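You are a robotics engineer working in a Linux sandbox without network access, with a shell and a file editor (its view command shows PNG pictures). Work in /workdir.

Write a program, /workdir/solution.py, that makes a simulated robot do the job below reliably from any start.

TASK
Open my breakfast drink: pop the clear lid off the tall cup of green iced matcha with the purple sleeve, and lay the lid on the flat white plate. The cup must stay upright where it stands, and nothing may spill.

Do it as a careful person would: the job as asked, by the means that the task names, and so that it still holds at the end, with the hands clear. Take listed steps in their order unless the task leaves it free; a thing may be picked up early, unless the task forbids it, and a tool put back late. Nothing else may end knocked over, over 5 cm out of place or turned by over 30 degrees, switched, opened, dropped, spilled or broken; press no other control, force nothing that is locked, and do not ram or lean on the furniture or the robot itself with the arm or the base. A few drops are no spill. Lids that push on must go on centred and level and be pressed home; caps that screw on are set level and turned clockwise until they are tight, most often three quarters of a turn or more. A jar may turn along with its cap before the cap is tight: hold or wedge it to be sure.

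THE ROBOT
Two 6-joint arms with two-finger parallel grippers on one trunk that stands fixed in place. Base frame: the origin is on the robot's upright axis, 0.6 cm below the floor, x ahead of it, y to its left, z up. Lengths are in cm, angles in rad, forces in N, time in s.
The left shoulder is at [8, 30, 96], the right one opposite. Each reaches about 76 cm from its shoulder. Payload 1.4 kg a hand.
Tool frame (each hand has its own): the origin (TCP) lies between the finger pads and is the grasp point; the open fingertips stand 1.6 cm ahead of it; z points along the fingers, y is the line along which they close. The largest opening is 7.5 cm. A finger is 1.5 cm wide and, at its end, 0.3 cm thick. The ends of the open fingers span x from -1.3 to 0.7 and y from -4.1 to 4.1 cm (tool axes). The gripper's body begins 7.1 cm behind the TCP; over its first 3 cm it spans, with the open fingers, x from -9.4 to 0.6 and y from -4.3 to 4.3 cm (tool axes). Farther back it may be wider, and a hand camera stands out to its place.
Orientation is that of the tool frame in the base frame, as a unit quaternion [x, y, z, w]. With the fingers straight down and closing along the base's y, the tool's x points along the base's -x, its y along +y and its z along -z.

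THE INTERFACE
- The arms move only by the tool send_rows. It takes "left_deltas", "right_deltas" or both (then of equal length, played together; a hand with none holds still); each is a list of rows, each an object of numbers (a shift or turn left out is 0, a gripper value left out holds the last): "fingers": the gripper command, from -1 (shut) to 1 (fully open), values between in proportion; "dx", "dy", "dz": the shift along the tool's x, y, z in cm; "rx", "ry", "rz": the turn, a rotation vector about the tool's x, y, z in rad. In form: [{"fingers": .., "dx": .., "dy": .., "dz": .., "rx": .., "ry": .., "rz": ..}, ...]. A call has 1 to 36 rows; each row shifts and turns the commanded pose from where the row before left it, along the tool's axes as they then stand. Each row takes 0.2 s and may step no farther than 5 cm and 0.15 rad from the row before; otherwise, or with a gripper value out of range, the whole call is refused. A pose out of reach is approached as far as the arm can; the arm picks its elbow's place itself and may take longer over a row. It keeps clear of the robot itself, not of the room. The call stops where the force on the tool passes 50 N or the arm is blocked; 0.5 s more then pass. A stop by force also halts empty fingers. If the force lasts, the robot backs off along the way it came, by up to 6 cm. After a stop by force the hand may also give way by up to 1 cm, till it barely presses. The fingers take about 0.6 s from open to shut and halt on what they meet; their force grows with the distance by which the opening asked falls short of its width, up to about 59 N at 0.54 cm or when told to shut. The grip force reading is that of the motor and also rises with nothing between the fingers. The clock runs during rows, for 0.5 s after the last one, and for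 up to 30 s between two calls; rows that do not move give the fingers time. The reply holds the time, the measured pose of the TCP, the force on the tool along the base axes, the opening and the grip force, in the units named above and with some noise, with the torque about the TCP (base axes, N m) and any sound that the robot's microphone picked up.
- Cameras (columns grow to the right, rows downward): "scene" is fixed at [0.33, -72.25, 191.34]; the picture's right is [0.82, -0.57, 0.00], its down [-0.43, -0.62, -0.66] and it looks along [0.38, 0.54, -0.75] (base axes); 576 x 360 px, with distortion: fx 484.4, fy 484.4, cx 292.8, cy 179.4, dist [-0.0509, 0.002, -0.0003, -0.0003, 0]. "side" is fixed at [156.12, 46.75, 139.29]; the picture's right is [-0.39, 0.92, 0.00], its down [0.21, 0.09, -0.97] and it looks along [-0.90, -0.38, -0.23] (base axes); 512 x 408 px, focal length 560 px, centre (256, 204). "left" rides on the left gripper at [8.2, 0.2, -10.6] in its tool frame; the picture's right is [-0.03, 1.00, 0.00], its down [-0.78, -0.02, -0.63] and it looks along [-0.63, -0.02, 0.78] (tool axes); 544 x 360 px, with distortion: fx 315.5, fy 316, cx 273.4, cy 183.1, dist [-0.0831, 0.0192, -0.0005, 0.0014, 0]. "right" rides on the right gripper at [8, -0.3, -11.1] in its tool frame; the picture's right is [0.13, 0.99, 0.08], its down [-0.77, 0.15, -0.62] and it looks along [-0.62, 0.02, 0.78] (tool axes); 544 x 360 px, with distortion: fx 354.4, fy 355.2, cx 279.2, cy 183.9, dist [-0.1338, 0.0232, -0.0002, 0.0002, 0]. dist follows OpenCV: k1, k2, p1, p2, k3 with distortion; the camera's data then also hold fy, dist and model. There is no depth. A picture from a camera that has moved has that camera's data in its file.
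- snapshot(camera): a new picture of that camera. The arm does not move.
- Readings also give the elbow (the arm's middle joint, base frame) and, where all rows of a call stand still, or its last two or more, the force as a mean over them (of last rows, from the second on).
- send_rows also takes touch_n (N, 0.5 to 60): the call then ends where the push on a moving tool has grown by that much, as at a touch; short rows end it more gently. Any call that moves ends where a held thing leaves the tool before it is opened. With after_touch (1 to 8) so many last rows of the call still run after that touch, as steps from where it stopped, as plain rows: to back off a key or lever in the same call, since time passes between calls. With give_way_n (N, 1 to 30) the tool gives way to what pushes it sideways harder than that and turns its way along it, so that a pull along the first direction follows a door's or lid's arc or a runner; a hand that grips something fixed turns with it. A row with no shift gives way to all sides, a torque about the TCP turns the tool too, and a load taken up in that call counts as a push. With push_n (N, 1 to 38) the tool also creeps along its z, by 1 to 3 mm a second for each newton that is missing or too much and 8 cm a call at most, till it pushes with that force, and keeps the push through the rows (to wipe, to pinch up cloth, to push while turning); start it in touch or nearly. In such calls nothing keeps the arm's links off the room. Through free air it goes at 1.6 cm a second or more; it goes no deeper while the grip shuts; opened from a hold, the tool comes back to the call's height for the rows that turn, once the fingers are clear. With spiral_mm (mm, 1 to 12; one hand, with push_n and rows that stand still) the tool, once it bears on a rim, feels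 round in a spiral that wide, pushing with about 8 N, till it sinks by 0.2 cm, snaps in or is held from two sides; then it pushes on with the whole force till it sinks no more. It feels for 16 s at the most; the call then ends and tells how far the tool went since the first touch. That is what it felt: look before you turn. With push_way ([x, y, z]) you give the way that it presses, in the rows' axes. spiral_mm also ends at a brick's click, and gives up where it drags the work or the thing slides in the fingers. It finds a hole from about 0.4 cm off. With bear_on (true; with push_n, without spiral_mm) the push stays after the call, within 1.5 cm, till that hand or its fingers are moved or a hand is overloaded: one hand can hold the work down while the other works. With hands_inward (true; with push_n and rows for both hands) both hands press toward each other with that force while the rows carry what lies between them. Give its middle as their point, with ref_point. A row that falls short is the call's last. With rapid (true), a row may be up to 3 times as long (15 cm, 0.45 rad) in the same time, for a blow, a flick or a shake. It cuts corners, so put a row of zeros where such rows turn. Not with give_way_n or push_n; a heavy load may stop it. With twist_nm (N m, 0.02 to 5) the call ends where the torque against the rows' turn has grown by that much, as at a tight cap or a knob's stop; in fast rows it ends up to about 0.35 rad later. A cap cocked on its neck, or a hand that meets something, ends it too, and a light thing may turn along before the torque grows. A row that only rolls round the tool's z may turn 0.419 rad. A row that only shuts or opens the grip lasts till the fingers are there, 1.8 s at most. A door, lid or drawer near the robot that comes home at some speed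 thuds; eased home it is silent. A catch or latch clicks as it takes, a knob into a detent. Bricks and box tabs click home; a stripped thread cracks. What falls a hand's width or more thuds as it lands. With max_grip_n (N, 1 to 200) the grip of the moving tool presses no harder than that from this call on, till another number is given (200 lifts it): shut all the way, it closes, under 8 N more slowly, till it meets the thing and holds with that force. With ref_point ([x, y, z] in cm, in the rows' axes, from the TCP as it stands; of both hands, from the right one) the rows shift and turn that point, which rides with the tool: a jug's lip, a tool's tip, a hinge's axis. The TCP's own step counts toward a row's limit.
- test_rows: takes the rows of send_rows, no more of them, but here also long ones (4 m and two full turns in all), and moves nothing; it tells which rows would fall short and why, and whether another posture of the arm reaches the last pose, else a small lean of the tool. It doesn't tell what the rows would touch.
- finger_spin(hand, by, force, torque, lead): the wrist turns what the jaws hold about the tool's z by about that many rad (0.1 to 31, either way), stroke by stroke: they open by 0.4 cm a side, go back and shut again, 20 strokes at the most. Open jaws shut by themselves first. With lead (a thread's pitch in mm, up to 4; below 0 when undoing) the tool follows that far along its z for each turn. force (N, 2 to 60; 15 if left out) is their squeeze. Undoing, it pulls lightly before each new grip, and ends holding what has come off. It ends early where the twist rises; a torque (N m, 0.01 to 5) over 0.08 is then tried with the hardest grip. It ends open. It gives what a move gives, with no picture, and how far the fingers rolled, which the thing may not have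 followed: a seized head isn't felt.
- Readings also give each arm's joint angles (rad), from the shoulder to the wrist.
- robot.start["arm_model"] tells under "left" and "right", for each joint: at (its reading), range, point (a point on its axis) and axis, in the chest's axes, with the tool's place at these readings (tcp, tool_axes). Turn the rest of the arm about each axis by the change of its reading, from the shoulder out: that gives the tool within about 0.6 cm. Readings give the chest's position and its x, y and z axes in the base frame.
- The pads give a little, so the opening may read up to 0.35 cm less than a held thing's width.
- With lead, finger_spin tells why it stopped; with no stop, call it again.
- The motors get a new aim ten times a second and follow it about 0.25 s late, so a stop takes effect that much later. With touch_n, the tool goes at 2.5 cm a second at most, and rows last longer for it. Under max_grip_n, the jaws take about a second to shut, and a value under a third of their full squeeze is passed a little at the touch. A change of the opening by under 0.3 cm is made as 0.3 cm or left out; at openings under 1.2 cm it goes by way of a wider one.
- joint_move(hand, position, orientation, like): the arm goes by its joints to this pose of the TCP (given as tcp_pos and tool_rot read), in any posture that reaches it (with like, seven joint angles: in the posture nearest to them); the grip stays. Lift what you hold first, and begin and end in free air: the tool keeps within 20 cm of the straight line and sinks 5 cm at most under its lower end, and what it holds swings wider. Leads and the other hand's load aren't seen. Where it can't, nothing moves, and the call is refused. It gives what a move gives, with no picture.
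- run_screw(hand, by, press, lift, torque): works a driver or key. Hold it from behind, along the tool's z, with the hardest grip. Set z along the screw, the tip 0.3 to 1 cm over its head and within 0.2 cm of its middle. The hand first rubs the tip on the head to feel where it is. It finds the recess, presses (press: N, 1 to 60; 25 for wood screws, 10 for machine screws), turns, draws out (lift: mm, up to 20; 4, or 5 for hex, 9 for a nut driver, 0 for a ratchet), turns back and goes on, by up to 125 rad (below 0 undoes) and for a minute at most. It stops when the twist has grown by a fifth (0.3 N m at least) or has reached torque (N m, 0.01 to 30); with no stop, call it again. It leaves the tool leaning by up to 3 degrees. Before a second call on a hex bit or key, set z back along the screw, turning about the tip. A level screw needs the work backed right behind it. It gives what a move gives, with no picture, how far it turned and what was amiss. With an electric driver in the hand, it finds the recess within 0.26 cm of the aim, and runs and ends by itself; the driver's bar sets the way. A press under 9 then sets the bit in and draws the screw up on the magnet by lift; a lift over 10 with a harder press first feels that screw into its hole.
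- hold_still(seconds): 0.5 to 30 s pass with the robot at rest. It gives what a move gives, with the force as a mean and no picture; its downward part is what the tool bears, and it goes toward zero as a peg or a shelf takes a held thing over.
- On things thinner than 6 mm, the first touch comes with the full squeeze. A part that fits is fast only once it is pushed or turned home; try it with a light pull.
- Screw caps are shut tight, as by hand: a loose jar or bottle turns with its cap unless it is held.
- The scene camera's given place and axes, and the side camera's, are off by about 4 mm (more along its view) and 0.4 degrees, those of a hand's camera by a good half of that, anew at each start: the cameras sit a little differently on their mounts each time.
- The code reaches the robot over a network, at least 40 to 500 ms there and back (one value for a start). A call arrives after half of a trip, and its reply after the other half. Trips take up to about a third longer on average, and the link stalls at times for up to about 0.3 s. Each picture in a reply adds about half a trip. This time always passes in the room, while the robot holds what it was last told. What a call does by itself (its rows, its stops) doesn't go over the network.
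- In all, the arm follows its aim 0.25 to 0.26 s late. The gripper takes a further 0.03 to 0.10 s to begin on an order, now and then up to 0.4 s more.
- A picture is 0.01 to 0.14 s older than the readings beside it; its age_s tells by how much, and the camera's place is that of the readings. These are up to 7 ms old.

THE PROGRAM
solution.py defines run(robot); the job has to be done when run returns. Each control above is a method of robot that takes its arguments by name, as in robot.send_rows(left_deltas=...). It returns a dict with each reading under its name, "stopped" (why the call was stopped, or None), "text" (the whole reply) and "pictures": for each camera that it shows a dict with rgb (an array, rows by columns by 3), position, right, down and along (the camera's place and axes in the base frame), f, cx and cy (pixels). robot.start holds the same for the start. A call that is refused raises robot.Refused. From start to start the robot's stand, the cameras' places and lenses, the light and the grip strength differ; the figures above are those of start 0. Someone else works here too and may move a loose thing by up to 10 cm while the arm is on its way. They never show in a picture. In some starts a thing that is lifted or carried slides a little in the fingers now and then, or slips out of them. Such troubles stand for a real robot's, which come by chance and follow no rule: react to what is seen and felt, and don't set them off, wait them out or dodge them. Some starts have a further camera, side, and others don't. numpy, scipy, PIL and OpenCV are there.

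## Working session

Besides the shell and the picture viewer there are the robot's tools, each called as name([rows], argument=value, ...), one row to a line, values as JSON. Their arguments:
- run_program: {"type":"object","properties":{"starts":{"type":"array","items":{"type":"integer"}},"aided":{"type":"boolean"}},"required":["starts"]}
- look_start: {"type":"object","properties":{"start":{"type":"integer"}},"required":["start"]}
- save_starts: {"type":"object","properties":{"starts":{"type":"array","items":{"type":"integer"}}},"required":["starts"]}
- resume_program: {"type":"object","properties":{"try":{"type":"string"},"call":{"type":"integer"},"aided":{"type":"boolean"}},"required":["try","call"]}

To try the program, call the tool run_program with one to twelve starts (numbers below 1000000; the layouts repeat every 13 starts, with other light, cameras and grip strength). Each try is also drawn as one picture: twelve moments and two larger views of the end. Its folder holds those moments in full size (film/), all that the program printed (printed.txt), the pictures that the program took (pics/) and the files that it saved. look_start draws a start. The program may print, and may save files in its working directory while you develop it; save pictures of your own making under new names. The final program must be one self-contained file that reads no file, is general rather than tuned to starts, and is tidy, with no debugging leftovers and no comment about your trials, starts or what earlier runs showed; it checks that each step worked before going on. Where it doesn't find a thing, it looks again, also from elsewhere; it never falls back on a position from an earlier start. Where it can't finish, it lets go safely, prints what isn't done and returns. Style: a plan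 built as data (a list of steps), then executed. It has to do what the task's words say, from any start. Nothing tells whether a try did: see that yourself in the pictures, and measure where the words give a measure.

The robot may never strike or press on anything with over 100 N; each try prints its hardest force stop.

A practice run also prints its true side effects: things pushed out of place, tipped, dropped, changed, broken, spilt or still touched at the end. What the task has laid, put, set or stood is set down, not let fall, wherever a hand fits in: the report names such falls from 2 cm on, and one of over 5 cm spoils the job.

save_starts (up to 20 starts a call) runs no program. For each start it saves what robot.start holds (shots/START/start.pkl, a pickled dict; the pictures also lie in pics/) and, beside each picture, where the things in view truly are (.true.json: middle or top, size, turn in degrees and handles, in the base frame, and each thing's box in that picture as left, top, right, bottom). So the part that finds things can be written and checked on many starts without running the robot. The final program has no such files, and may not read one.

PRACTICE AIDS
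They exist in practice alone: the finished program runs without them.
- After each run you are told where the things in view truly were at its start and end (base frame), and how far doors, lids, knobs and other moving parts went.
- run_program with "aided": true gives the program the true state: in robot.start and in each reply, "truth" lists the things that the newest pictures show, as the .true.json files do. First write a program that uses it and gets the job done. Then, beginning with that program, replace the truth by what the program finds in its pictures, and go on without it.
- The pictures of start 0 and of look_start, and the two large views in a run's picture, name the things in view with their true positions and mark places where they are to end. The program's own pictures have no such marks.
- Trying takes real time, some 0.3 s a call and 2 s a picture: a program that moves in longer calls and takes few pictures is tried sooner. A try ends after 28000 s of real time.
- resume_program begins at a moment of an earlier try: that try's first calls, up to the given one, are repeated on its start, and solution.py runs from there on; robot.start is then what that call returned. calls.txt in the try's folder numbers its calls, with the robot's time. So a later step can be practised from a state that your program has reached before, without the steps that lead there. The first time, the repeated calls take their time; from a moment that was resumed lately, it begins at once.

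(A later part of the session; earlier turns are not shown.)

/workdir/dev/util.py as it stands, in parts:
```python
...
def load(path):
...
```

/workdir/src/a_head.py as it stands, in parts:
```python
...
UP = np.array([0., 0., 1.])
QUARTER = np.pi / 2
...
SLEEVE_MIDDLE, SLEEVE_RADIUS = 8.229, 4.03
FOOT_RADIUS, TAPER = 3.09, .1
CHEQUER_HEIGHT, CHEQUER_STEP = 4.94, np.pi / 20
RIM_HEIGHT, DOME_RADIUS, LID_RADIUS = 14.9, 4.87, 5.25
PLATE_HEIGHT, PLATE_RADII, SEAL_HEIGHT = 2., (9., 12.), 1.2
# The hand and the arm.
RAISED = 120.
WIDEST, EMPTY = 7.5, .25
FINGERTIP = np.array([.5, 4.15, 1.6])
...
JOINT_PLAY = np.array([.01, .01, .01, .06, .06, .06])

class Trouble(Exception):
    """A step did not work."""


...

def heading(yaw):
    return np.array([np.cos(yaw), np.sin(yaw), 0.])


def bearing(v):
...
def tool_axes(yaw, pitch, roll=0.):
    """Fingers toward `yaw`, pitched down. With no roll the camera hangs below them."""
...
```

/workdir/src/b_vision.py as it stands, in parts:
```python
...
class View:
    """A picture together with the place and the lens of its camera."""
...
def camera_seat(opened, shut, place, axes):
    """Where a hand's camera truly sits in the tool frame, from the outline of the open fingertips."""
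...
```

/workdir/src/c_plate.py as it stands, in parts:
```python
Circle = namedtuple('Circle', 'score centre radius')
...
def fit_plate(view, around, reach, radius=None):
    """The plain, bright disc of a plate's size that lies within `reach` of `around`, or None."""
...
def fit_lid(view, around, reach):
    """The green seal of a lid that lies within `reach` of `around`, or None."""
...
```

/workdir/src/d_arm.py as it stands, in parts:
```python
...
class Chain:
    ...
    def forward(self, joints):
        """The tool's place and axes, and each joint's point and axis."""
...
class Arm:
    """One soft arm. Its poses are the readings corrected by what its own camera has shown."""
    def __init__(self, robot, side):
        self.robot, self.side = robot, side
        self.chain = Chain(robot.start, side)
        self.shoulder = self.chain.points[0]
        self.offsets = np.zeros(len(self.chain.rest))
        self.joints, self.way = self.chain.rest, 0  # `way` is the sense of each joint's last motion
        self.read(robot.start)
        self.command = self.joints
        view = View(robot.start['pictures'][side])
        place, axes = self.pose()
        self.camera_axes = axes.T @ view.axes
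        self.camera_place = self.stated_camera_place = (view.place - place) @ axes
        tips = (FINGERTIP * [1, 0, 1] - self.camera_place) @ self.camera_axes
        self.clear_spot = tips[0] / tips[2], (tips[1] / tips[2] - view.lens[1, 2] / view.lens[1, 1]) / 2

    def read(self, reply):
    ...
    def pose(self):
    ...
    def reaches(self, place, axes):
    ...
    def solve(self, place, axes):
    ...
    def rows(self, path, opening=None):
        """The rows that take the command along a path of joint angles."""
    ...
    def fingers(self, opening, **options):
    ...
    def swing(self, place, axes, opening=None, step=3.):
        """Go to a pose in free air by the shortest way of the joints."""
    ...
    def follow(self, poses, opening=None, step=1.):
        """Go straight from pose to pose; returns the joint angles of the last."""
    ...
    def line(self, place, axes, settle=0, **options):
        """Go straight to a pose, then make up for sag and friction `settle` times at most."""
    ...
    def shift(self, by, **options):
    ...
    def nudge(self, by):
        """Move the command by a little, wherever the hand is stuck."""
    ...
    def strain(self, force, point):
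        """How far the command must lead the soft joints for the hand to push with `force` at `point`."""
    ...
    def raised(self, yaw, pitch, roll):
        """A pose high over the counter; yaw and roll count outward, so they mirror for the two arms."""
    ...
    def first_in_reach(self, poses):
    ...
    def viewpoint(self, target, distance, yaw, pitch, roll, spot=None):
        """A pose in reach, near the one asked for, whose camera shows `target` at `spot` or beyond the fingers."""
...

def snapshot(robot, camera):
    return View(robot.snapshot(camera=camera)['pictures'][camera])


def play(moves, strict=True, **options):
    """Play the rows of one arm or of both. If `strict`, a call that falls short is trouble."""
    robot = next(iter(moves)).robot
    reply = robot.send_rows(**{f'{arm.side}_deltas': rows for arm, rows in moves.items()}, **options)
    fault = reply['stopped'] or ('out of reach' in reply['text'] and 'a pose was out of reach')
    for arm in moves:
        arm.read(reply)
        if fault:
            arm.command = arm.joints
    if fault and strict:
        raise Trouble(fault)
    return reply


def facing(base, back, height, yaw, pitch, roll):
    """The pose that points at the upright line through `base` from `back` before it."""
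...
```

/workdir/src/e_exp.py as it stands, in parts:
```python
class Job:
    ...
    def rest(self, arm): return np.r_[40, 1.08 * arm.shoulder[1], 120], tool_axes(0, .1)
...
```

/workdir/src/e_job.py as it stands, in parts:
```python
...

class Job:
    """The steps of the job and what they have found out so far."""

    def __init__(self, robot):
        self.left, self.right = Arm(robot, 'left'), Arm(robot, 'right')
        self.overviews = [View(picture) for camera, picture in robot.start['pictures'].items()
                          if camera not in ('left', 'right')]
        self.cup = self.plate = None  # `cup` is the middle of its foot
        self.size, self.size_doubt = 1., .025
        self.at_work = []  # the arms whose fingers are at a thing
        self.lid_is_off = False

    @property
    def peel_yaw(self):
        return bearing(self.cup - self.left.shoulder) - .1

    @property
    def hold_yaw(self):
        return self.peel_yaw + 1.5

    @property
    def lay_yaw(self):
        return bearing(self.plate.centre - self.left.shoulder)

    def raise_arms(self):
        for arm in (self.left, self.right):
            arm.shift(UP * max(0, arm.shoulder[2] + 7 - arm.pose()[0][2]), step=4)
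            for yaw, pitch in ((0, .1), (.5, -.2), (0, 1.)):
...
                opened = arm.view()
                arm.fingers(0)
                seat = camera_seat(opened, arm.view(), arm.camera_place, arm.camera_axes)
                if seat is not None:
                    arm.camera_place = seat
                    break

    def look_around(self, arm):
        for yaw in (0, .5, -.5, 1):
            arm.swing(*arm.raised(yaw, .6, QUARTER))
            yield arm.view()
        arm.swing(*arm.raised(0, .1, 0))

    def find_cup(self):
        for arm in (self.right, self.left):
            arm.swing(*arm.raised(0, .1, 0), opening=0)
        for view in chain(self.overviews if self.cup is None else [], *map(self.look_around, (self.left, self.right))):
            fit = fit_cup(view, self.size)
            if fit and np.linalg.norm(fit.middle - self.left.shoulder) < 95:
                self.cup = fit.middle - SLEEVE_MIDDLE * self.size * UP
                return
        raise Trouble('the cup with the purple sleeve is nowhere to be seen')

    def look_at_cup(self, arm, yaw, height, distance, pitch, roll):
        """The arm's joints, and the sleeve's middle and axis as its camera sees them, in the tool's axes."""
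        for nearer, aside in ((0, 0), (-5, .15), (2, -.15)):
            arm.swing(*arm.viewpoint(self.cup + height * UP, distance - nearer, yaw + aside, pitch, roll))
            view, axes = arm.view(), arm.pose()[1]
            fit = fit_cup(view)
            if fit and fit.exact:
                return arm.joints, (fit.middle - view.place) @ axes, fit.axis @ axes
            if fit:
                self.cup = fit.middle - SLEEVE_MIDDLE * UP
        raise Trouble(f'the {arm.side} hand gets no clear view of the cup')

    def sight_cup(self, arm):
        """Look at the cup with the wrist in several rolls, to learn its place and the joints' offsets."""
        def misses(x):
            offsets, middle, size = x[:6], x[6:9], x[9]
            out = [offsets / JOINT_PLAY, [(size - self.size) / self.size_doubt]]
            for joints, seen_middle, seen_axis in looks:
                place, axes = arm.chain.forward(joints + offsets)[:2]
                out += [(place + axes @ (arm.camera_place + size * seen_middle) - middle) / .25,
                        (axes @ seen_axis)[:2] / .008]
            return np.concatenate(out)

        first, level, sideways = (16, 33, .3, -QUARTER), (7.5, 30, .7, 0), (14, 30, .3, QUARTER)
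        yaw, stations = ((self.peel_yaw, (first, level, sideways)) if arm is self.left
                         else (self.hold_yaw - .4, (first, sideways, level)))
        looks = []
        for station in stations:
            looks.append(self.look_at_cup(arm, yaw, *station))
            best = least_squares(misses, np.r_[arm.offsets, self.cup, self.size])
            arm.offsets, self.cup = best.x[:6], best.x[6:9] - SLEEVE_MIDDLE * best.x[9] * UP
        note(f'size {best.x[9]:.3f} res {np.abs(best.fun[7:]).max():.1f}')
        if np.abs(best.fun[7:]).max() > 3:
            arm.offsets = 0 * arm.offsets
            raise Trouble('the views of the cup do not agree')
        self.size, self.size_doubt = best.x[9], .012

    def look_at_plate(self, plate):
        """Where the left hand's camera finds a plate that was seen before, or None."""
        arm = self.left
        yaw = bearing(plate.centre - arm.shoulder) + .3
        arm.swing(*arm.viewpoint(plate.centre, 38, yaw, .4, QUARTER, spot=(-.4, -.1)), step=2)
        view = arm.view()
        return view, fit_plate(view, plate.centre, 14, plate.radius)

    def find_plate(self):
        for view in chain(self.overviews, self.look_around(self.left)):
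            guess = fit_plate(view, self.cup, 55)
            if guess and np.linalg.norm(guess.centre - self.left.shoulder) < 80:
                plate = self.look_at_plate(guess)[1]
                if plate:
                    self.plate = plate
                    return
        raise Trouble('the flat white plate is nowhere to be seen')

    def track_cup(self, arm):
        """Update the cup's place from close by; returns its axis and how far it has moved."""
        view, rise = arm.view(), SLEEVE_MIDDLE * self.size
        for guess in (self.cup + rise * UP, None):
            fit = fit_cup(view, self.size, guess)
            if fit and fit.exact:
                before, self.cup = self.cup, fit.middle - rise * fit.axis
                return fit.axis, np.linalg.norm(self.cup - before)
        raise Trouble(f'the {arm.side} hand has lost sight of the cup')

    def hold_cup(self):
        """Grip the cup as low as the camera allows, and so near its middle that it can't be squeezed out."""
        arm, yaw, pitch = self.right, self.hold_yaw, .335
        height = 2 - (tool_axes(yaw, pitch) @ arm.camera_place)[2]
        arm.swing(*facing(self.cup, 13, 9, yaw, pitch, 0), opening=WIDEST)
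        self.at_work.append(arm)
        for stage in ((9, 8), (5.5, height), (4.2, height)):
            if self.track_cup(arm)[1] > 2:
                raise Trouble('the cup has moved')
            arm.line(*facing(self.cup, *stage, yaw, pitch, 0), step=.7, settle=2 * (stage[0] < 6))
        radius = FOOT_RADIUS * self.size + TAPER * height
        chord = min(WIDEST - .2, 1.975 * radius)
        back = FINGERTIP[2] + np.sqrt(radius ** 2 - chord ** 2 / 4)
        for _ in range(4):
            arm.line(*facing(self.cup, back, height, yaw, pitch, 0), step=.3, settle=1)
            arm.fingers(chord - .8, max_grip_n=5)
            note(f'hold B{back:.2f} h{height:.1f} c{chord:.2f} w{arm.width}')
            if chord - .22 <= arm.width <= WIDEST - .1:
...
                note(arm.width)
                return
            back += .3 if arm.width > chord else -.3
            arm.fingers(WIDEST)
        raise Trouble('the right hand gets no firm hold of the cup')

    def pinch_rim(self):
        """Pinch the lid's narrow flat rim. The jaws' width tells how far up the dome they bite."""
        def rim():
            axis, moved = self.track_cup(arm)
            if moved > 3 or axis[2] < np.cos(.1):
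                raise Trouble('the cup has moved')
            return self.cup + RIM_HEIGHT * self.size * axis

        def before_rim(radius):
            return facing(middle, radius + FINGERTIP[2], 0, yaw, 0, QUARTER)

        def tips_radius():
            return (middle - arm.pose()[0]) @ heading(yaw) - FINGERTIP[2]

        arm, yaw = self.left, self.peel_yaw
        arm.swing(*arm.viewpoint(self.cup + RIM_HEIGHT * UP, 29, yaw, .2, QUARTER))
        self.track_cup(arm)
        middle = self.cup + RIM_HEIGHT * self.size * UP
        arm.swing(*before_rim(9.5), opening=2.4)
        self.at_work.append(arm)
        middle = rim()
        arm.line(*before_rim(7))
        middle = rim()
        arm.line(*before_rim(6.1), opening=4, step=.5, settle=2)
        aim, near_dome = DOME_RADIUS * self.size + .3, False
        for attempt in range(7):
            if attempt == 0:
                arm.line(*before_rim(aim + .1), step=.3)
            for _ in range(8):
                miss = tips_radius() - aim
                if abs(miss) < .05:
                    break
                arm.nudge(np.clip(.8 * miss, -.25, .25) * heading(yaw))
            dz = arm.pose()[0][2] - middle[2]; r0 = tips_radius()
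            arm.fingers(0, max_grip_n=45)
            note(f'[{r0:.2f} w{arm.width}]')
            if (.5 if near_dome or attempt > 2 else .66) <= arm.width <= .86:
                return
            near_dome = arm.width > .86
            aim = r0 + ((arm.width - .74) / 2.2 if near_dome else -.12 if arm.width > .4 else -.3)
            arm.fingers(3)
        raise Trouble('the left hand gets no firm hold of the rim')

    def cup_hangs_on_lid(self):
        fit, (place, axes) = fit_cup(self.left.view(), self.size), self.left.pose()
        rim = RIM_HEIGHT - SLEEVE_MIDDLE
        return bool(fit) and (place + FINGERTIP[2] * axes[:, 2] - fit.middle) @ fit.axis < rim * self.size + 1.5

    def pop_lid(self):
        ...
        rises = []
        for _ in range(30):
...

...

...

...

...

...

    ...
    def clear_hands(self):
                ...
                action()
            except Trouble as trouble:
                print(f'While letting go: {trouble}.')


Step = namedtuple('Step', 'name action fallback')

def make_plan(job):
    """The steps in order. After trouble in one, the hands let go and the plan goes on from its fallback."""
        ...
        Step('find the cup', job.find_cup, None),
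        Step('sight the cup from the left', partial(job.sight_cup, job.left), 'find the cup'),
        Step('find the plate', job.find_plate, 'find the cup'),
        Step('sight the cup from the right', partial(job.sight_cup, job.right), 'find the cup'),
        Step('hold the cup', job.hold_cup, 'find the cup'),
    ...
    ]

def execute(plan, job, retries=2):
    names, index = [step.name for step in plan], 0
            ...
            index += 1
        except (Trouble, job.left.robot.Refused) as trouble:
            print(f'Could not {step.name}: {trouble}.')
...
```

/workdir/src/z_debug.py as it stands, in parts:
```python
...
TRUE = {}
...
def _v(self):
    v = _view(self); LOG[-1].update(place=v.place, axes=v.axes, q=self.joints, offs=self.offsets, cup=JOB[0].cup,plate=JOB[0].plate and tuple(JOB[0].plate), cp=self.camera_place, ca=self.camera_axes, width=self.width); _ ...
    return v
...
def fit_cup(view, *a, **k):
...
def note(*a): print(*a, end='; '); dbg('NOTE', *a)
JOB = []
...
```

View /workdir/v/a.png

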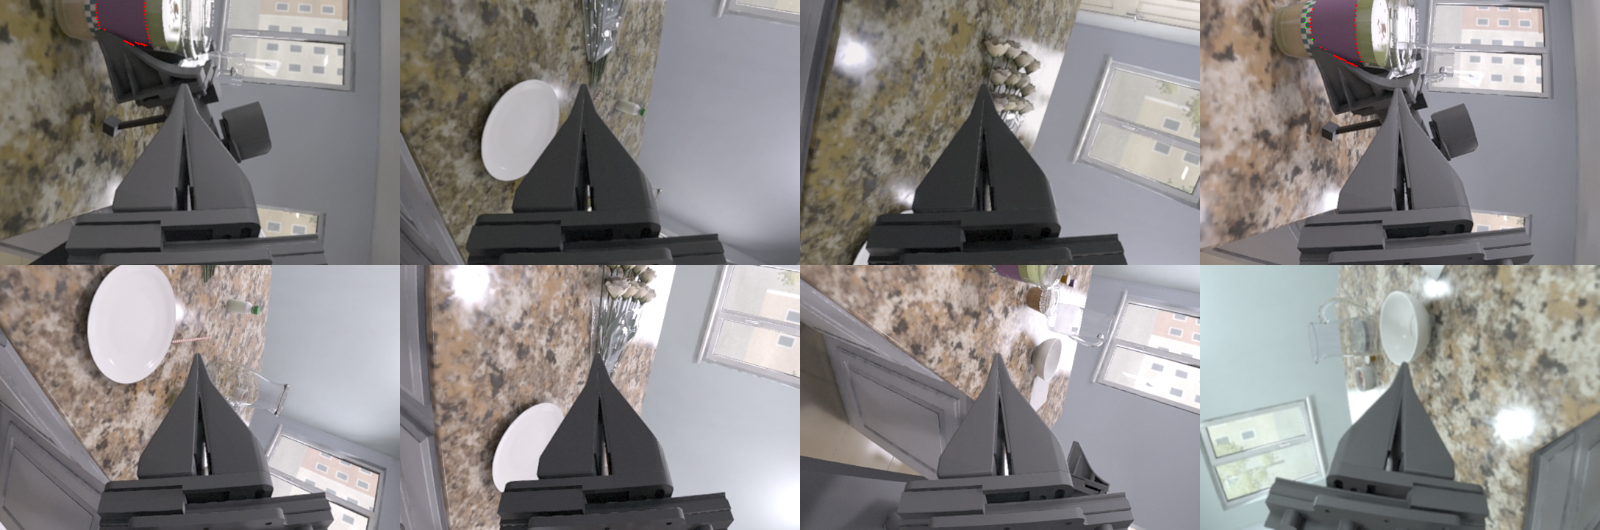

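```bash
cd /workdir/src; python3 - <<'E'
def sub(s,a,b,new):
    i=s.index(a); j=s.index(b,i); return s[:i]+new+s[j:]
p='d_arm.py'; s=open(p).read()
s=s.replace("        self.joints, self.way = self.chain.rest, 0","        self.cup = None  # the middle of the cup's foot, as this arm sees it\n        self.joints, self.way = self.chain.rest, 0")
open(p,'w').write(s)
p='e_job.py'; s=open(p).read()
s=sub(s,'class Job:','Step = namedtuple','''class Job:
    """The steps of the job and what they have found out so far."""

    def __init__(self, robot):
        self.left, self.right = Arm(robot, 'left'), Arm(robot, 'right')
        self.overviews = [View(picture) for camera, picture in robot.start['pictures'].items()
                          if camera not in ('left', 'right')]
        self.size, self.size_doubt = 1., .025
        self.plate = self.peel_yaw = self.hold_yaw = None
        self.at_work = set()  # the arms whose fingers are at a thing
        self.lid_is_off = False

    def raise_arms(self):
        """Lift both hands over the counter, and learn there how their cameras sit."""
        for arm in (self.left, self.right):
            arm.shift(UP * max(0, arm.shoulder[2] + 7 - arm.pose()[0][2]), step=4)
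            for yaw, pitch in ((0, .1), (.5, -.2), (0, 1.)):
                arm.swing(*arm.raised(yaw, pitch, 0), opening=WIDEST)
                opened = arm.view()
                arm.fingers(0)
                seat = camera_seat(opened, arm.view(), arm.stated_camera_place, arm.camera_axes)
                if seat is not None:
                    arm.camera_place = seat
                    break

    def find_cup(self):
        for arm in (self.right, self.left):
            arm.swing(*arm.raised(0, .1, 0), opening=0)
        overviews = self.overviews if self.left.cup is None else []
        for view in chain(overviews, self.left.look_around(.05), self.right.look_around(.05)):
            fit = fit_cup(view, self.size)
            if fit and np.linalg.norm(fit.middle - self.left.shoulder) < 95:
                self.left.cup = fit.middle - SLEEVE_MIDDLE * self.size * UP
                return
        raise Trouble('the cup with the purple sleeve is nowhere to be seen')

    def sight_cup(self, arm, yaw, stations):
        """Look at the cup with the wrist in several rolls, to learn its place and size and the joints' offsets."""
        def misses(state):
            offsets, middle, size = state[:6], state[6:9], state[9]
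            out = [offsets / JOINT_PLAY, [(size - self.size) / self.size_doubt]]
            for joints, seen_middle, seen_axis in looks:
                place, axes = arm.chain.forward(joints + offsets)[:2]
                out += [(place + axes @ (arm.camera_place + size * seen_middle) - middle) / .25,
                        (axes @ seen_axis)[:2] / .008]
            return np.concatenate(out)

        looks = []
        for station in stations:
            looks.append(arm.look_at_cup(yaw, *station))
            best = least_squares(misses, np.r_[arm.offsets, arm.cup, self.size])
            arm.offsets, arm.cup = best.x[:6], best.x[6:9] - SLEEVE_MIDDLE * best.x[9] * UP
        note(f'size {best.x[9]:.3f} res {np.abs(best.fun[7:]).max():.1f}')
        if np.abs(best.fun[7:]).max() > 2.5:
            arm.offsets = 0 * arm.offsets
            raise Trouble('the views of the cup do not agree')
        self.size, self.size_doubt = best.x[9], .012

    def sight_from_left(self):
        arm = self.left
        self.sight_cup(arm, bearing(arm.cup - arm.shoulder) - .1, (ROLLED_RIGHT, LEVEL, ROLLED_LEFT))
        self.peel_yaw = bearing(arm.cup - arm.shoulder) - .1
        self.hold_yaw = self.peel_yaw + 1.5

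    def sight_from_right(self):
        self.right.cup = self.left.cup
        self.sight_cup(self.right, self.hold_yaw - .4, (ROLLED_RIGHT, ROLLED_LEFT, LEVEL))
        note('gap', self.right.cup - self.left.cup)
        if np.linalg.norm(self.right.cup - self.left.cup) > 7:
            raise Trouble('the cup has moved')

    def look_at_plate(self, plate):
        """The left camera's view of a plate that was seen before, and where it finds the plate, if at all."""
        arm = self.left
        yaw = bearing(plate.centre - arm.shoulder) + .3
        arm.swing(*arm.viewpoint(plate.centre, 38, yaw, .4, QUARTER, spot=(-.4, -.1)), step=2)
        view = arm.view()
        return view, fit_plate(view, plate.centre, 14, plate.radius)

    def find_plate(self):
        arm = self.left
        for view in chain(self.overviews, arm.look_around(.3)):
            guess = fit_plate(view, arm.cup, 55)
            if guess and np.linalg.norm(guess.centre - arm.shoulder) < 80:
                plate = self.look_at_plate(guess)[1]
                if plate:
                    self.plate = plate
                    return
        raise Trouble('the flat white plate is nowhere to be seen')

    def track_cup(self, arm, leeway=2.):
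        """Update the cup's place from close by; returns the middle of its rim."""
        view, rise = arm.view(), SLEEVE_MIDDLE * self.size
        for guess in (arm.cup + rise * UP, None):
            fit = fit_cup(view, self.size, guess)
            if fit and fit.exact:
                before, arm.cup = arm.cup, fit.middle - rise * fit.axis
                if np.linalg.norm(arm.cup - before) > leeway:
                    raise Trouble('the cup has moved')
                return arm.cup + RIM_HEIGHT * self.size * fit.axis
        raise Trouble(f'the {arm.side} hand has lost sight of the cup')

    def hold_cup(self):
        """Grip the cup as low as the camera allows, and so near its middle that it can't be squeezed out."""
        arm, yaw, pitch = self.right, self.hold_yaw, .335
        height = 2 - (tool_axes(yaw, pitch) @ arm.camera_place)[2]
        arm.swing(*facing(arm.cup, 13, 9, yaw, pitch, 0), opening=WIDEST)
        self.at_work.add(arm)
        for back, level, settle in ((9, 8, 0), (5.5, height, 2), (4.2, height, 2)):
            self.track_cup(arm)
            arm.line(*facing(arm.cup, back, level, yaw, pitch, 0), step=.7, settle=settle)
        radius = FOOT_RADIUS * self.size + TAPER * height
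        chord = min(WIDEST - .2, 1.975 * radius)
        back = FINGERTIP[2] + np.sqrt(radius ** 2 - chord ** 2 / 4)
        for _ in range(4):
            arm.line(*facing(arm.cup, back, height, yaw, pitch, 0), step=.3, settle=1)
            arm.fingers(chord - .8, max_grip_n=5)
            note(f'B{back:.2f} c{chord:.2f} w{arm.width}')
            if chord - .22 <= arm.width <= WIDEST - .1:
                arm.fingers(arm.width - .8, max_grip_n=50)
                return
            back += .3 if arm.width > chord else -.3
            arm.fingers(WIDEST)
        raise Trouble('the right hand gets no firm hold of the cup')

    def pinch_rim(self):
        """Pinch the lid's narrow flat rim. The jaws' width tells how far up its dome they bite."""
        def before_rim(radius, aside=0.):
            return facing(rim + aside * heading(yaw + QUARTER), radius + FINGERTIP[2], 0, yaw, 0, QUARTER)

        def tips_radius():
            return (rim - arm.pose()[0]) @ heading(yaw) - FINGERTIP[2]

        arm, yaw = self.left, self.peel_yaw
        arm.swing(*arm.viewpoint(arm.cup + RIM_HEIGHT * UP, 30, yaw, .2, QUARTER))
        rim = self.track_cup(arm, leeway=8)
        arm.swing(*before_rim(9.5, aside=2))
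        self.at_work.add(arm)
        arm.line(*before_rim(7, aside=1))
        rim = self.track_cup(arm)
        aim, dome_found = DOME_RADIUS * self.size + .3, False
        arm.line(*before_rim(aim + 1), opening=4, step=.5, settle=2)
        arm.line(*before_rim(aim + .1), step=.3)
        for attempt in range(7):
            for _ in range(8):
                if abs(tips_radius() - aim) > .05:
                    arm.nudge(np.clip(.8 * (tips_radius() - aim), -.25, .25) * heading(yaw))
            reached = tips_radius()
            arm.fingers(0, max_grip_n=45)
            note(f'[{reached:.2f} w{arm.width}]')
            if (.5 if dome_found or attempt > 1 else .66) <= arm.width <= .86:
                return
            dome_found = arm.width > .86
            aim = reached + ((arm.width - .74) / DOME_SLOPE if dome_found else -.12 if arm.width > EMPTY else -.3)
            arm.fingers(3)
        raise Trouble('the left hand gets no firm hold of the rim')

    def cup_hangs_on_lid(self):
        fit, (place, axes) = fit_cup(self.left.view(), self.size), self.left.pose()
        rim = (RIM_HEIGHT - SLEEVE_MIDDLE) * self.size
        return bool(fit) and (place + FINGERTIP[2] * axes[:, 2] - fit.middle) @ fit.axis < rim + 1.5

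    def pop_lid(self):
        """Pull the rim up a little harder each time, while the other hand pushes the cup down."""
        left, right, way = self.left, self.right, heading(self.peel_yaw)
        leads = {left: left.strain(UP, left.cup - 5 * way), right: right.strain(-.8 * UP, right.cup - 3 * way)}
        at_ease, level = {arm: arm.command for arm in leads}, left.pose()[0][2]
        for n in range(30):
            reply = play({arm: arm.rows([arm.command + part * lead for part in (.5, 1)])
                          for arm, lead in leads.items()}, strict=False)
            rise, popped = left.pose()[0][2] - level, bool(re.search('heard:.*pop', reply['text']))
            if popped or rise > 2.5 or reply['stopped'] or left.width < EMPTY:
                break
        self.lid_is_off = popped or (rise > 2.5 and left.width > EMPTY and not self.cup_hangs_on_lid())
        note('pull', n + 1, popped, round(rise, 1), left.width, right.width)
        if not reply['stopped']:
            play({arm: arm.rows(np.linspace(arm.command, at_ease[arm], 9)[1:])
                  for arm in ([right] if self.lid_is_off else leads)}, strict=False)
        if not self.lid_is_off:
            raise Trouble('the lid is still on the cup')

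    def feel_lid(self):
        if self.left.width < EMPTY:
            raise Trouble('the lid slipped out of the fingers')

    def over_plate(self, height, pitch):
        """The pose with the fingertips at `height`, on an arc about where the lid's far edge will rest."""
        back = np.sqrt((2 * LID_RADIUS - .3) ** 2 - (min(height, 6.5) - 1) ** 2) - LID_RADIUS + .3
        yaw = bearing(self.plate.centre - self.left.shoulder)
        tips, axes = facing(self.plate.centre, back, height, yaw, pitch, QUARTER)
        return tips - FINGERTIP[2] * axes[:, 2], axes

    def carry_lid(self):
        """Bring the lid over the plate, and see from there that the plate still lies where it was."""
        arm = self.left
        arm.shift(UP * max(0, arm.cup[2] + RIM_HEIGHT + 8 - arm.pose()[0][2]))
        for _ in range(3):
            self.feel_lid()
            plate = self.look_at_plate(self.plate)[1]
            if plate:
                self.plate = plate
            else:
                self.find_plate()
            arm.swing(*self.over_plate(13, .2), step=2)
            plate = fit_plate(arm.view(), self.plate.centre, 14, self.plate.radius)
            if plate and np.linalg.norm(plate.centre - self.plate.centre) < 2:
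                break
        self.feel_lid()

    def lay_lid(self):
        """Rest the lid's far edge on the plate, then tip the loosened fingers till the near edge slides off."""
        arm = self.left
        arm.follow([self.over_plate(*stage) for stage in ((7, .15), (5.5, .22), (4.4, .3))], step=.8)
        arm.fingers(1.5)
        arm.follow([self.over_plate(*stage) for stage in ((3.4, .45), (2.7, .6), (2.5, .8))], step=.2)
        self.let_go(arm)

    def let_go(self, arm):
        """Open a hand and draw it back clear."""
        if arm in self.at_work:
            back = -heading(bearing(arm.pose()[1][:, 2]))
            over_plate = arm is self.left and self.lid_is_off
            arm.fingers(WIDEST if arm is self.right else 1.5 if over_plate else 3, strict=False)
            arm.shift(3 * back + 3 * over_plate * UP, step=.6)
            arm.shift(5 * back + 7 * UP, step=1.5)
            self.at_work.remove(arm)

    def check_cup(self):
        arm = self.right
        arm.fingers(0)
        axis = arm.look_at_cup(self.hold_yaw - .2, *LEVEL)[2]
        if (arm.pose()[1] @ axis)[2] < np.cos(.15):
            raise Trouble('the cup does not stand upright')

    def check_lid(self):
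        view, plate = self.look_at_plate(self.plate)
        plate = plate or self.plate
        if not fit_lid(view, plate.centre, plate.radius - LID_RADIUS + .5):
            raise Trouble('the lid is not on the plate')

    def clear_hands(self):
        """Set down what is carried and take both hands off the things."""
        carrying = self.lid_is_off and self.left in self.at_work and self.left.width > EMPTY
        for action in [self.lay_lid] * bool(carrying) + [partial(self.let_go, arm) for arm in (self.left, self.right)]:
            try:
                action()
            except Trouble as trouble:
                print(f'While letting go: {trouble}.')


''')
s=s.replace("partial(job.sight_cup, job.left)","job.sight_from_left").replace("partial(job.sight_cup, job.right)","job.sight_from_right")
s=s.replace("except (Trouble, job.left.robot.Refused) as trouble:","except Trouble as trouble:")
open(p,'w').write(s)
p='d_arm.py'; s=open(p).read()
s=s.replace('''

def snapshot(''','''
    def look_around(self, pitch):
        """Views over the whole counter, from high above it."""
        for yaw in (0, -.3, -.6, .3, .6, .9):
            self.swing(*self.raised(yaw, pitch, QUARTER))
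            yield self.view()
        self.swing(*self.raised(0, pitch, QUARTER))

    def look_at_cup(self, yaw, height, distance, pitch, roll):
        """The joint angles, and the sleeve's middle and axis as the camera sees them, in the tool's axes."""
        for farther, aside in ((0, 0), (10, .15), (-2, -.15)):
            self.swing(*self.viewpoint(self.cup + height * UP, distance + farther, yaw + aside, pitch, roll))
            view, axes = self.view(), self.pose()[1]
            fit = fit_cup(view)
            if fit:
                self.cup = fit.middle - SLEEVE_MIDDLE * UP
                if fit.exact:
                    return self.joints, (fit.middle - view.place) @ axes, fit.axis @ axes
        raise Trouble(f'the {self.side} hand gets no clear view of the cup')


def snapshot(''')
s=s.replace('''    reply = robot.send_rows(**{f'{arm.side}_deltas': rows for arm, rows in moves.items()}, **options)
''','''    try:
        reply = robot.send_rows(**{f'{arm.side}_deltas': rows for arm, rows in moves.items()}, **options)
    except robot.Refused as refusal:
        raise Trouble(f'the robot refused a move ({refusal})') from None
''')
open(p,'w').write(s)
p='a_head.py'; s=open(p).read()
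s=s.replace("RIM_HEIGHT, DOME_RADIUS, LID_RADIUS = 14.9, 4.87, 5.25","RIM_HEIGHT, LID_RADIUS, DOME_RADIUS, DOME_SLOPE = 14.9, 5.25, 4.87, 2.2")
s=s.replace('''

class Trouble''','''
# Views of the cup: the height aimed at, the camera's distance, the hand's pitch and its roll.
ROLLED_RIGHT, LEVEL, ROLLED_LEFT = (16, 33, .3, -QUARTER), (7.5, 30, .7, 0), (14, 30, .3, QUARTER)


class Trouble''')
open(p,'w').write(s)
p='z_debug.py'; s=open(p).read()
s=s.replace("cup=JOB[0].cup","cup=self.cup")
open(p,'w').write(s)
E
./mk e_job.py; cd ..; cat > dev/t36.py <<'E'
exec(open('/workdir/dev/rl.py').read()); exec(open('/workdir/src/e_job.py').read())
class R: start=pickle.load(open('/workdir/shots/0/start.pkl','rb'))
j=Job(R); L,Rr=j.left,j.right
def ok(f):
    try: return f()
    except Trouble: return False
for a in (L,Rr):
    a.joints=a.solve(*a.raised(0,.1,0))
    print([[int(a.reaches(*a.raised(y,p,QUARTER))) for y in (0,-.3,-.6,.3,.6,.9)] for p in (.05,.3)],[a.reaches(*a.raised(y,p,0)) for y,p in ((.5,-.2),(0,1.))])
for z in (89,94):
  print('z',z)
  for x in range(40,78,5):
    row=''
    for y in range(-5,40,5):
        c=np.array([x,y,z],float); j.plate=Circle(1,c,10); yaw=bearing(c-L.shoulder)
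        v=ok(lambda:L.viewpoint(c,38,yaw+.3,.4,QUARTER,spot=(-.4,-.1)))
        row+=('.' if v else 'V')+''.join('.' if L.reaches(*j.over_plate(*s)) else str(k) for k,s in enumerate(((13,.2),(7,.15),(2.5,.8))))+' '
    row+=' | '
    for y in range(-30,12,8):
        c=np.array([x+5,y,z],float); b=bearing(c-L.shoulder)-.1; a=b+1.5
        row+=''.join('.' if all(ok(lambda:arm.viewpoint(c+h*UP,d,yy,p,r)) for h,d,p,r in (ROLLED_RIGHT,LEVEL,ROLLED_LEFT)) else n for arm,yy,n in ((L,b,'l'),(Rr,a-.4,'r')))
        row+=('.' if all(L.reaches(*facing(c,B,14.9,b,0,QUARTER)) for B in (6.5,11)) else 'P')+('.' if all(Rr.reaches(*facing(c,B,h,a,.335,0)) for B,h in ((13,9),(2,6))) else 'H')+' '
    print(x,row,x+5)
E
python3 dev/t36.py
```

```text
[[1, 1, 1, 1, 1, 1], [1, 1, 1, 1, 1, 1]] [np.True_, np.False_]
[[1, 1, 1, 1, 1, 1], [1, 1, 1, 1, 1, 1]] [np.True_, np.False_]
z 89
40 .... .... .... .... ..1. ..1. ..1. ..1. ..1.  | .... .... .... .... .... ....  45
45 .... .... .... .... .... .... ..1. ..1. ..1.  | .... .... .... .... .... ....  50
50 .... .... .... .... .... .... .... .... ....  | .... .... .... .... .... ....  55
55 .... .... .... .... .... .... .... .... ....  | .... .... .... .... .... ....  60
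60 .... .... .... .... .... .... .... .... ....  | ..P. .... .... .... .... ....  65
65 .... .... .... .... .... .... .... .... ....  | ..P. .... .... .... .... ...H  70
70 .... .... .... .... .... .... .... .... ....  | ..P. ..P. .... ...H ...H ...H  75
75 ...2 ...2 .... .... .... .... .... .... ....  | l.PH ..PH ..PH ...H ...H ...H  80
z 94
40 .... .... .... .... .... .... .... ..1. ....  | .... .... .... .... .... ....  45
45 .... .... .... .... .... .... .... .... ....  | .... .... .... .... .... ....  50
50 .... .... .... .... .... .... .... .... ....  | .... .... .... .... .... ....  55
55 .... .... .... .... .... .... .... .... ....  | .... .... .... .... .... ....  60
60 .... .... .... .... .... .... .... .... ....  | ..P. .... .... .... .... ...H  65
65 .... .... .... .... .... .... .... .... ....  | ..P. ..P. .... .... ...H ...H  70
70 ...2 .... .... .... .... .... .... .... ....  | l.PH ..PH ...H ...H ...H ...H  75
75 ...2 ...2 ...2 .... .... .... .... .... ....  | l.PH ..PH ..PH ...H ...H ...H  80
```

```bash
cd /workdir/src; python3 - <<'E'
p='e_job.py'; s=open(p).read()
s=s.replace("(.5, -.2), (0, 1.))","(.5, -.2), (0, .6))").replace("((7, .15), (5.5, .22), (4.4, .3))","((7, .2), (5.5, .24), (4.4, .3))")
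s=s.replace('''        self.hold_yaw = self.peel_yaw + 1.5
''','''        holds = (facing(arm.cup, 0, 6, self.peel_yaw + apart, HOLD_PITCH, 0) for apart in (1.5, 1.35, 1.2, 1.1))
        self.hold_yaw = bearing(self.right.first_in_reach(holds)[1][:, 2])
''')
s=s.replace("self.right, self.hold_yaw, .335","self.right, self.hold_yaw, HOLD_PITCH")
open(p,'w').write(s)
p='a_head.py'; s=open(p).read()
s=s.replace("RAISED = 120.\n","RAISED, HOLD_PITCH = 120., .335\n")
open(p,'w').write(s)
E
cat > x_fault.py <<'E'
def run(robot):
    j = Job(robot); plan = make_plan(j); y = TRUE['iced matcha cup']['centre'][1]
    def once(name, f):
        i = [s.name for s in plan].index(name); a = plan[i].action; todo = [f]
        def act():
            while todo: todo.pop()()
            a()
        plan[i] = plan[i]._replace(action=act)
    def cup(arm, *d): return lambda: setattr(arm, 'cup', arm.cup + np.r_[d, 0])
    def plate(*d): return lambda: setattr(j, 'plate', j.plate._replace(centre=j.plate.centre + np.r_[d, 0]))
    if y == -17.7: j.overviews = []; once('carry the lid over the plate', plate(0, 10))
    if y == -3.3: once('hold the cup', cup(j.right, -5, 5)); once('carry the lid over the plate', plate(-7, -7))
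    if y == -21.2: once('sight the cup from the left', cup(j.left, -7, -7)); once('pinch the rim', cup(j.left, -3, -3)); once('carry the lid over the plate', plate(10, 0))
    execute(plan, j)
E
./mk "e_job.py x_fault.py"
```

```text
(no output)
```

run_program(starts=[101,109,106], aided=true)

```text
start 101: the program ran to its end; ended at 150 s after 111 calls; force stops 0; side effects: none; picture: runs/022_start101/film.png
truly, at the start (base frame, cm): iced matcha cup middle [56.6, -17.7, 101.1], turned 83.0 degrees; cereal bowl middle [47.9, -65.5, 96.8], turned 115.0 degrees; side plate middle [52.5, 8.6, 94.4], turned 83.0 degrees; pudding lid middle [63.3, -44.3, 100.9], turned 98.0 degrees; chia pudding cup middle [63.3, -44.3, 97.2], turned 98.0 degrees; towel drawer middle [58.6, 45.5, 75.7], slid to 0.0 (shut 0.0, open 38.9); sip lid middle [56.6, -17.7, 109.1], turned 83.0 degrees
truly, at the end (base frame, cm): iced matcha cup middle [56.8, -17.5, 101.1], turned 79.0 degrees; sip lid middle [52.1, 8.7, 95.0], turned 105.0 degrees; side plate middle [52.5, 8.6, 94.4], turned 83.0 degrees; pudding lid middle [63.3, -44.3, 100.9], turned 98.0 degrees; glass vase middle [72.7, -22.9, 105.5], turned 117.0 degrees; chia pudding cup middle [63.3, -44.3, 97.2], turned 98.0 degrees; cutlery drawer middle [51.8, -12.5, 75.7], slid to 0.0 (shut 0.0, open 38.9); paper straw middle [73.2, -2.9, 93.7], turned -156.0 degrees; white rose middle [76.4, 24.0, 96.2], turned 61.0 degrees; teaspoon middle [79.8, -43.7, 94.2], turned 153.0 degrees; cereal bowl middle [47.9, -65.5, 96.8], turned 115.0 degrees; clear flower sleeve middle [82.6, 25.2, 95.7], its own corners [[86.5, 11.7, 94.3], [96.5, 36.6, 97.3], [71.9, 39.4, 97.1], [75.5, 12.9, 94.7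]], 87% lying open
truly, parts that move: towel drawer slides from 0 (shut) to 389 (open) mm: 0 at the start, 0 to 0 on the way, 0 at the end; cutlery drawer slides from 0 (shut) to 389 (open) mm: 0 at the start, 0 to 0 on the way, 0 at the end
size 1.022 res 1.0; p0.77 p0.78 size 1.018 res 0.4; gap [-3.44 -0.55  0.41]; B2.44 c7.30 w7.23; [5.30 w0.61]; [5.15 w0.61]; [4.98 w0.61]; pull 10 True 13.0 0.61 6.72; p0.50 p0.27 p0.74 l0.81 Done: the lid lies on the plate and the cup stands upright.

start 109: the program ran to its end; ended at 176 s after 120 calls; force stops 0; side effects: none; picture: runs/022_start109/film.png
truly, at the start (base frame, cm): iced matcha cup middle [67.2, -3.3, 100.5], turned 93.0 degrees; side plate middle [58.7, 21.7, 93.9], turned 93.0 degrees; towel drawer middle [58.4, 58.8, 75.3], slid to 0.0 (shut 0.0, open 38.6); cutlery drawer middle [61.5, 1.0, 75.3], slid to 0.0 (shut 0.0, open 38.6)
truly, at the end (base frame, cm): iced matcha cup middle [67.0, -3.2, 100.5], turned 92.0 degrees; sip lid middle [58.3, 21.4, 94.4], turned 122.0 degrees; side plate middle [58.7, 21.7, 93.9], turned 93.0 degrees; glass vase middle [82.8, -6.3, 105.0], turned 95.0 degrees; pudding lid middle [78.2, -28.1, 100.3], turned 108.0 degrees; chia pudding cup middle [78.2, -28.1, 96.6], turned 108.0 degrees; paper straw middle [77.3, 8.9, 93.1], turned 156.0 degrees; cutlery drawer middle [61.5, 1.0, 75.3], slid to 0.0 (shut 0.0, open 38.6); teaspoon middle [89.4, -24.4, 93.5], turned 151.0 degrees; white rose middle [79.4, 40.7, 95.7], turned 61.0 degrees; cereal bowl middle [71.0, -50.7, 96.5], turned 96.0 degrees; clear flower sleeve middle [85.2, 42.7, 95.2], its own corners [[91.5, 30.3, 94.2], [97.2, 56.0, 97.3], [71.3, 54.4, 95.7], [80.6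, 29.5, 94.1]], 88% lying open
truly, parts that move: towel drawer slides from 0 (shut) to 386 (open) mm: 0 at the start, 0 to 0 on the way, 0 at the end; cutlery drawer slides from 0 (shut) to 386 (open) mm: 0 at the start, 0 to 0 on the way, 0 at the end
size 1.018 res 0.6; p0.34 p0.28 p0.69 p0.73 size 1.012 res 0.8; gap [-1.9   0.1   0.42]; Could not hold the cup: the cup has moved.
size 1.015 res 0.5; p0.34 p0.28 p0.69 p0.74 size 1.006 res 0.9; gap [-1.98  0.1   0.41]; B2.23 c7.30 w6.99; B1.93 c7.30 w7.07; B1.63 c7.30 w7.29; [5.14 w0.81]; pull 10 True 13.4 0.65 7.02; p0.39 p0.27 p0.73 l0.83 Done: the lid lies on the plate and the cup stands upright.

start 106: the program ran to its end; ended at 124 s after 97 calls; force stops 0; side effects: none; picture: runs/022_start106/film.png
truly, at the start (base frame, cm): iced matcha cup middle [64.5, -21.2, 97.9], turned 84.0 degrees; fork middle [51.9, -32.6, 72.1], turned 174.0 degrees; fork middle [52.3, -28.7, 72.1], turned 174.0 degrees; fork middle [52.8, -24.8, 72.1], turned 174.0 degrees; cutlery tray middle [53.4, -18.9, 72.4], turned 84.0 degrees; towel drawer middle [66.0, 39.4, 73.5], slid to 0.0 (shut 0.0, open 37.3); spoon middle [54.2, -11.6, 71.9], turned 174.0 degrees; side plate middle [60.4, 4.0, 91.4], turned 84.0 degrees; cutlery drawer middle [56.4, -15.8, 73.5], slid to 3.39 (shut 0.0, open 37.3); spoon middle [54.8, -6.3, 71.9], turned 174.0 degrees; sip lid middle [64.5, -21.2, 105.5], turned 84.0 degrees; white rose middle [83.2, 18.8, 93.3], turned 50.0 degrees; white rose middle [82.2, 25.9, 92.1], turned 96.0 degrees; chia pudding cup middle [71.0, -46.6, 94.1], turned 99.0 degrees; pudding lid middle [71.0, -46.6, 97.7], turned 99.0 degrees
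truly, at the end (base frame, cm): iced matcha cup middle [65.0, -21.1, 97.9], turned 78.0 degrees; sip lid middle [60.0, 3.9, 92.0], turned 103.0 degrees; side plate middle [60.4, 4.0, 91.4], turned 84.0 degrees; glass vase middle [79.1, -27.7, 102.0], turned 48.0 degrees; pudding lid middle [71.0, -46.6, 97.7], turned 99.0 degrees; chia pudding cup middle [71.0, -46.6, 94.1], turned 99.0 degrees; fork middle [52.3, -28.7, 72.1], turned 174.0 degrees; fork middle [52.8, -24.8, 72.1], turned 174.0 degrees; fork middle [51.9, -32.6, 72.1], turned 174.0 degrees; cutlery drawer middle [56.4, -15.8, 73.5], slid to 3.39 (shut 0.0, open 37.3); cutlery tray middle [53.4, -18.9, 72.4], turned 84.0 degrees; white rose middle [83.2, 18.8, 93.3], turned 50.0 degrees; spoon middle [53.6, -17.0, 71.9], turned 174.0 degrees; cereal bowl middle [60.9, -64.5, 93.7], turned 132.0 degrees; spoon middle [54.2, -11.6, 71.9], turned 174.0 degrees; clear flower sleeve middle [88.9, 19.8, 92.7], its own corners [[92.9, 6.9, 92.0], [102.4, 30.7, 94.8], [77.5, 33.2, 93.1], [82.4, 7.9, 91.6]], 89% lying open
truly, parts that move: towel drawer slides from 0 (shut) to 373 (open) mm: 0 at the start, 0 to 0 on the way, 0 at the end; cutlery drawer slides from 0 (shut) to 373 (open) mm: 33.9 at the start, 33.9 to 33.9 on the way, 33.9 at the end
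size 0.994 res 0.6; p0.76 p0.67 size 0.990 res 0.7; gap [ 2.69 -0.46 -0.41]; B2.21 c7.30 w7.1; [5.11 w0.6]; [4.96 w0.6]; [4.86 w0.6]; pull 10 True 14.0 0.6 6.55; p0.56 p0.41 p0.64 l0.81 Done: the lid lies on the plate and the cup stands upright.
```

```bash
cd /workdir; cat > dev/t37.py <<'E'
import pickle,sys,numpy as np
for run in sys.argv[1:]:
    L=pickle.load(open(f'/workdir/runs/{run}/log.pkl','rb')); out=[];last=None
    for e in L:
        if e['kind']=='move' and e['where'].startswith(('hold','pinch','pop','carry')):
            r=e['r'];w=r['right_gripper_width']
            if w<7.4 and (last is None or abs(w-last)>.025): out.append(f"{r['time']:.0f}{e['where'][:3]} {w}/{r['right_grip_force']:.0f} l{r['left_gripper_width']:.1f}");last=w
    print(run,' | '.join(out))
    print('   ',[ (e['where'][:3],[t['centre'][:2] for t in e['truth'] if t['name'].startswith('iced')]) for e in L if e['kind']=='pic' and e['where'].startswith(('hold','pinch','carry'))][2:6])
E
python3 dev/t37.py 022_start106 022_start101 021_start100 020_start1 020_start8
```

```text
022_start106 57hol 7.1/9 l0.0 | 58hol 6.75/41 l0.0 | 60pin 6.78/36 l0.0 | 67pin 6.75/36 l4.0 | 70pin 6.7/32 l0.6 | 77pin 6.67/31 l0.6 | 93pop 6.55/28 l0.6
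    [('hol', [[64.5, -21.2]]), ('pin', [[64.7, -21.1]]), ('pin', [[64.7, -21.1]]), ('car', [[65.0, -21.1]])]
022_start101 78hol 7.23/4 l0.0 | 79hol 6.88/44 l0.0 | 82pin 6.85/41 l0.0 | 98pin 6.82/34 l0.6 | 105pin 6.78/33 l0.6 | 115pop 6.72/29 l0.6
    [('hol', [[56.6, -17.7]]), ('pin', [[56.7, -17.6]]), ('pin', [[56.7, -17.6]]), ('car', [[56.8, -17.5]])]
021_start100 66hol 7.08/8 l0.0 | 67hol 6.65/49 l0.0
    [('hol', [[62.1, -0.2]]), ('pin', [[62.1, -0.2]]), ('pin', [[62.1, -0.2]]), ('pin', [[62.1, -0.2]])]
020_start1 69hol 7.17/6 l0.0 | 70hol 6.89/38 l0.0 | 73pin 6.93/32 l0.0 | 127pop 6.86/28 l0.6
    [('hol', [[59.2, -17.2]]), ('pin', [[59.2, -17.2]]), ('pin', [[59.2, -17.2]]), ('pin', [[59.2, -17.2]])]
020_start8 54hol 7.23/10 l0.0 | 55hol 6.93/58 l0.0 | 88pop 6.9/57 l0.6 | 97pop 6.93/57 l0.6 | 101pop 6.9/56 l0.6
    [('hol', [[59.9, -9.9]]), ('pin', [[59.9, -10.0]]), ('pin', [[59.9, -10.0]]), ('pin', [[59.9, -10.0]])]
```

```bash
cd /workdir/src; python3 - <<'E'
def sub(s,a,b,new):
    i=s.index(a); j=s.index(b,i); return s[:i]+new+s[j:]
p='e_job.py'; s=open(p).read()
s=sub(s,"        radius = FOOT_RADIUS * self.size","        raise Trouble('the right hand gets no firm","""        radius = FOOT_RADIUS * self.size + TAPER * height
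        chord = min(WIDEST - .2, 1.965 * radius)
        back = FINGERTIP[2] + leg(radius, chord / 2)
        for _ in range(4):
            arm.line(*facing(arm.cup, back, height, yaw, pitch, 0), step=.3, settle=1)
            arm.fingers(chord - .7, max_grip_n=5, strict=False)
            note(f'B{back:.2f} c{chord:.2f} w{arm.width}')
            if chord - .2 <= arm.width <= WIDEST - .1:
                arm.fingers(arm.width - 1.2, max_grip_n=50)
                return
            back += .3 if arm.width > chord else .8 * (leg(radius, chord / 2) - leg(radius, arm.width / 2))
            arm.fingers(WIDEST)
""")
s=s.replace("np.sqrt((2 * LID_RADIUS - .3) ** 2 - (min(height, 6.5) - 1) ** 2)","leg(2 * LID_RADIUS - .3, min(height, 6.5) - 1)")
s=s.replace("retries=2","retries=5")
open(p,'w').write(s)
p='a_head.py'; s=open(p).read()
s=s.replace("def heading(","def leg(hypotenuse, other):\n    return np.sqrt(hypotenuse ** 2 - other ** 2)\n\n\ndef heading(")
open(p,'w').write(s)
E
cat > final <<'E'
#!/bin/sh
cd /workdir/src; cat a_head.py b_vision.py c_plate.py d_arm.py e_job.py | grep -vE '^\s*(#DBG|note\()' | sed 's/for n in range(30)/for _ in range(30)/' > ../solution.py; python3 -m py_compile ../solution.py; python3 -m pyflakes ../solution.py 2>/dev/null; wc ../solution.py; awk 'length>120' ../solution.py
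E
chmod +x final; ./final
```

```text
  809  4710 39237 ../solution.py
        return np.r_[weights * edge_misses(state), 1.5 * corner_misses(state).ravel(), state[3:5] * (3 if fine else 3000)]
```

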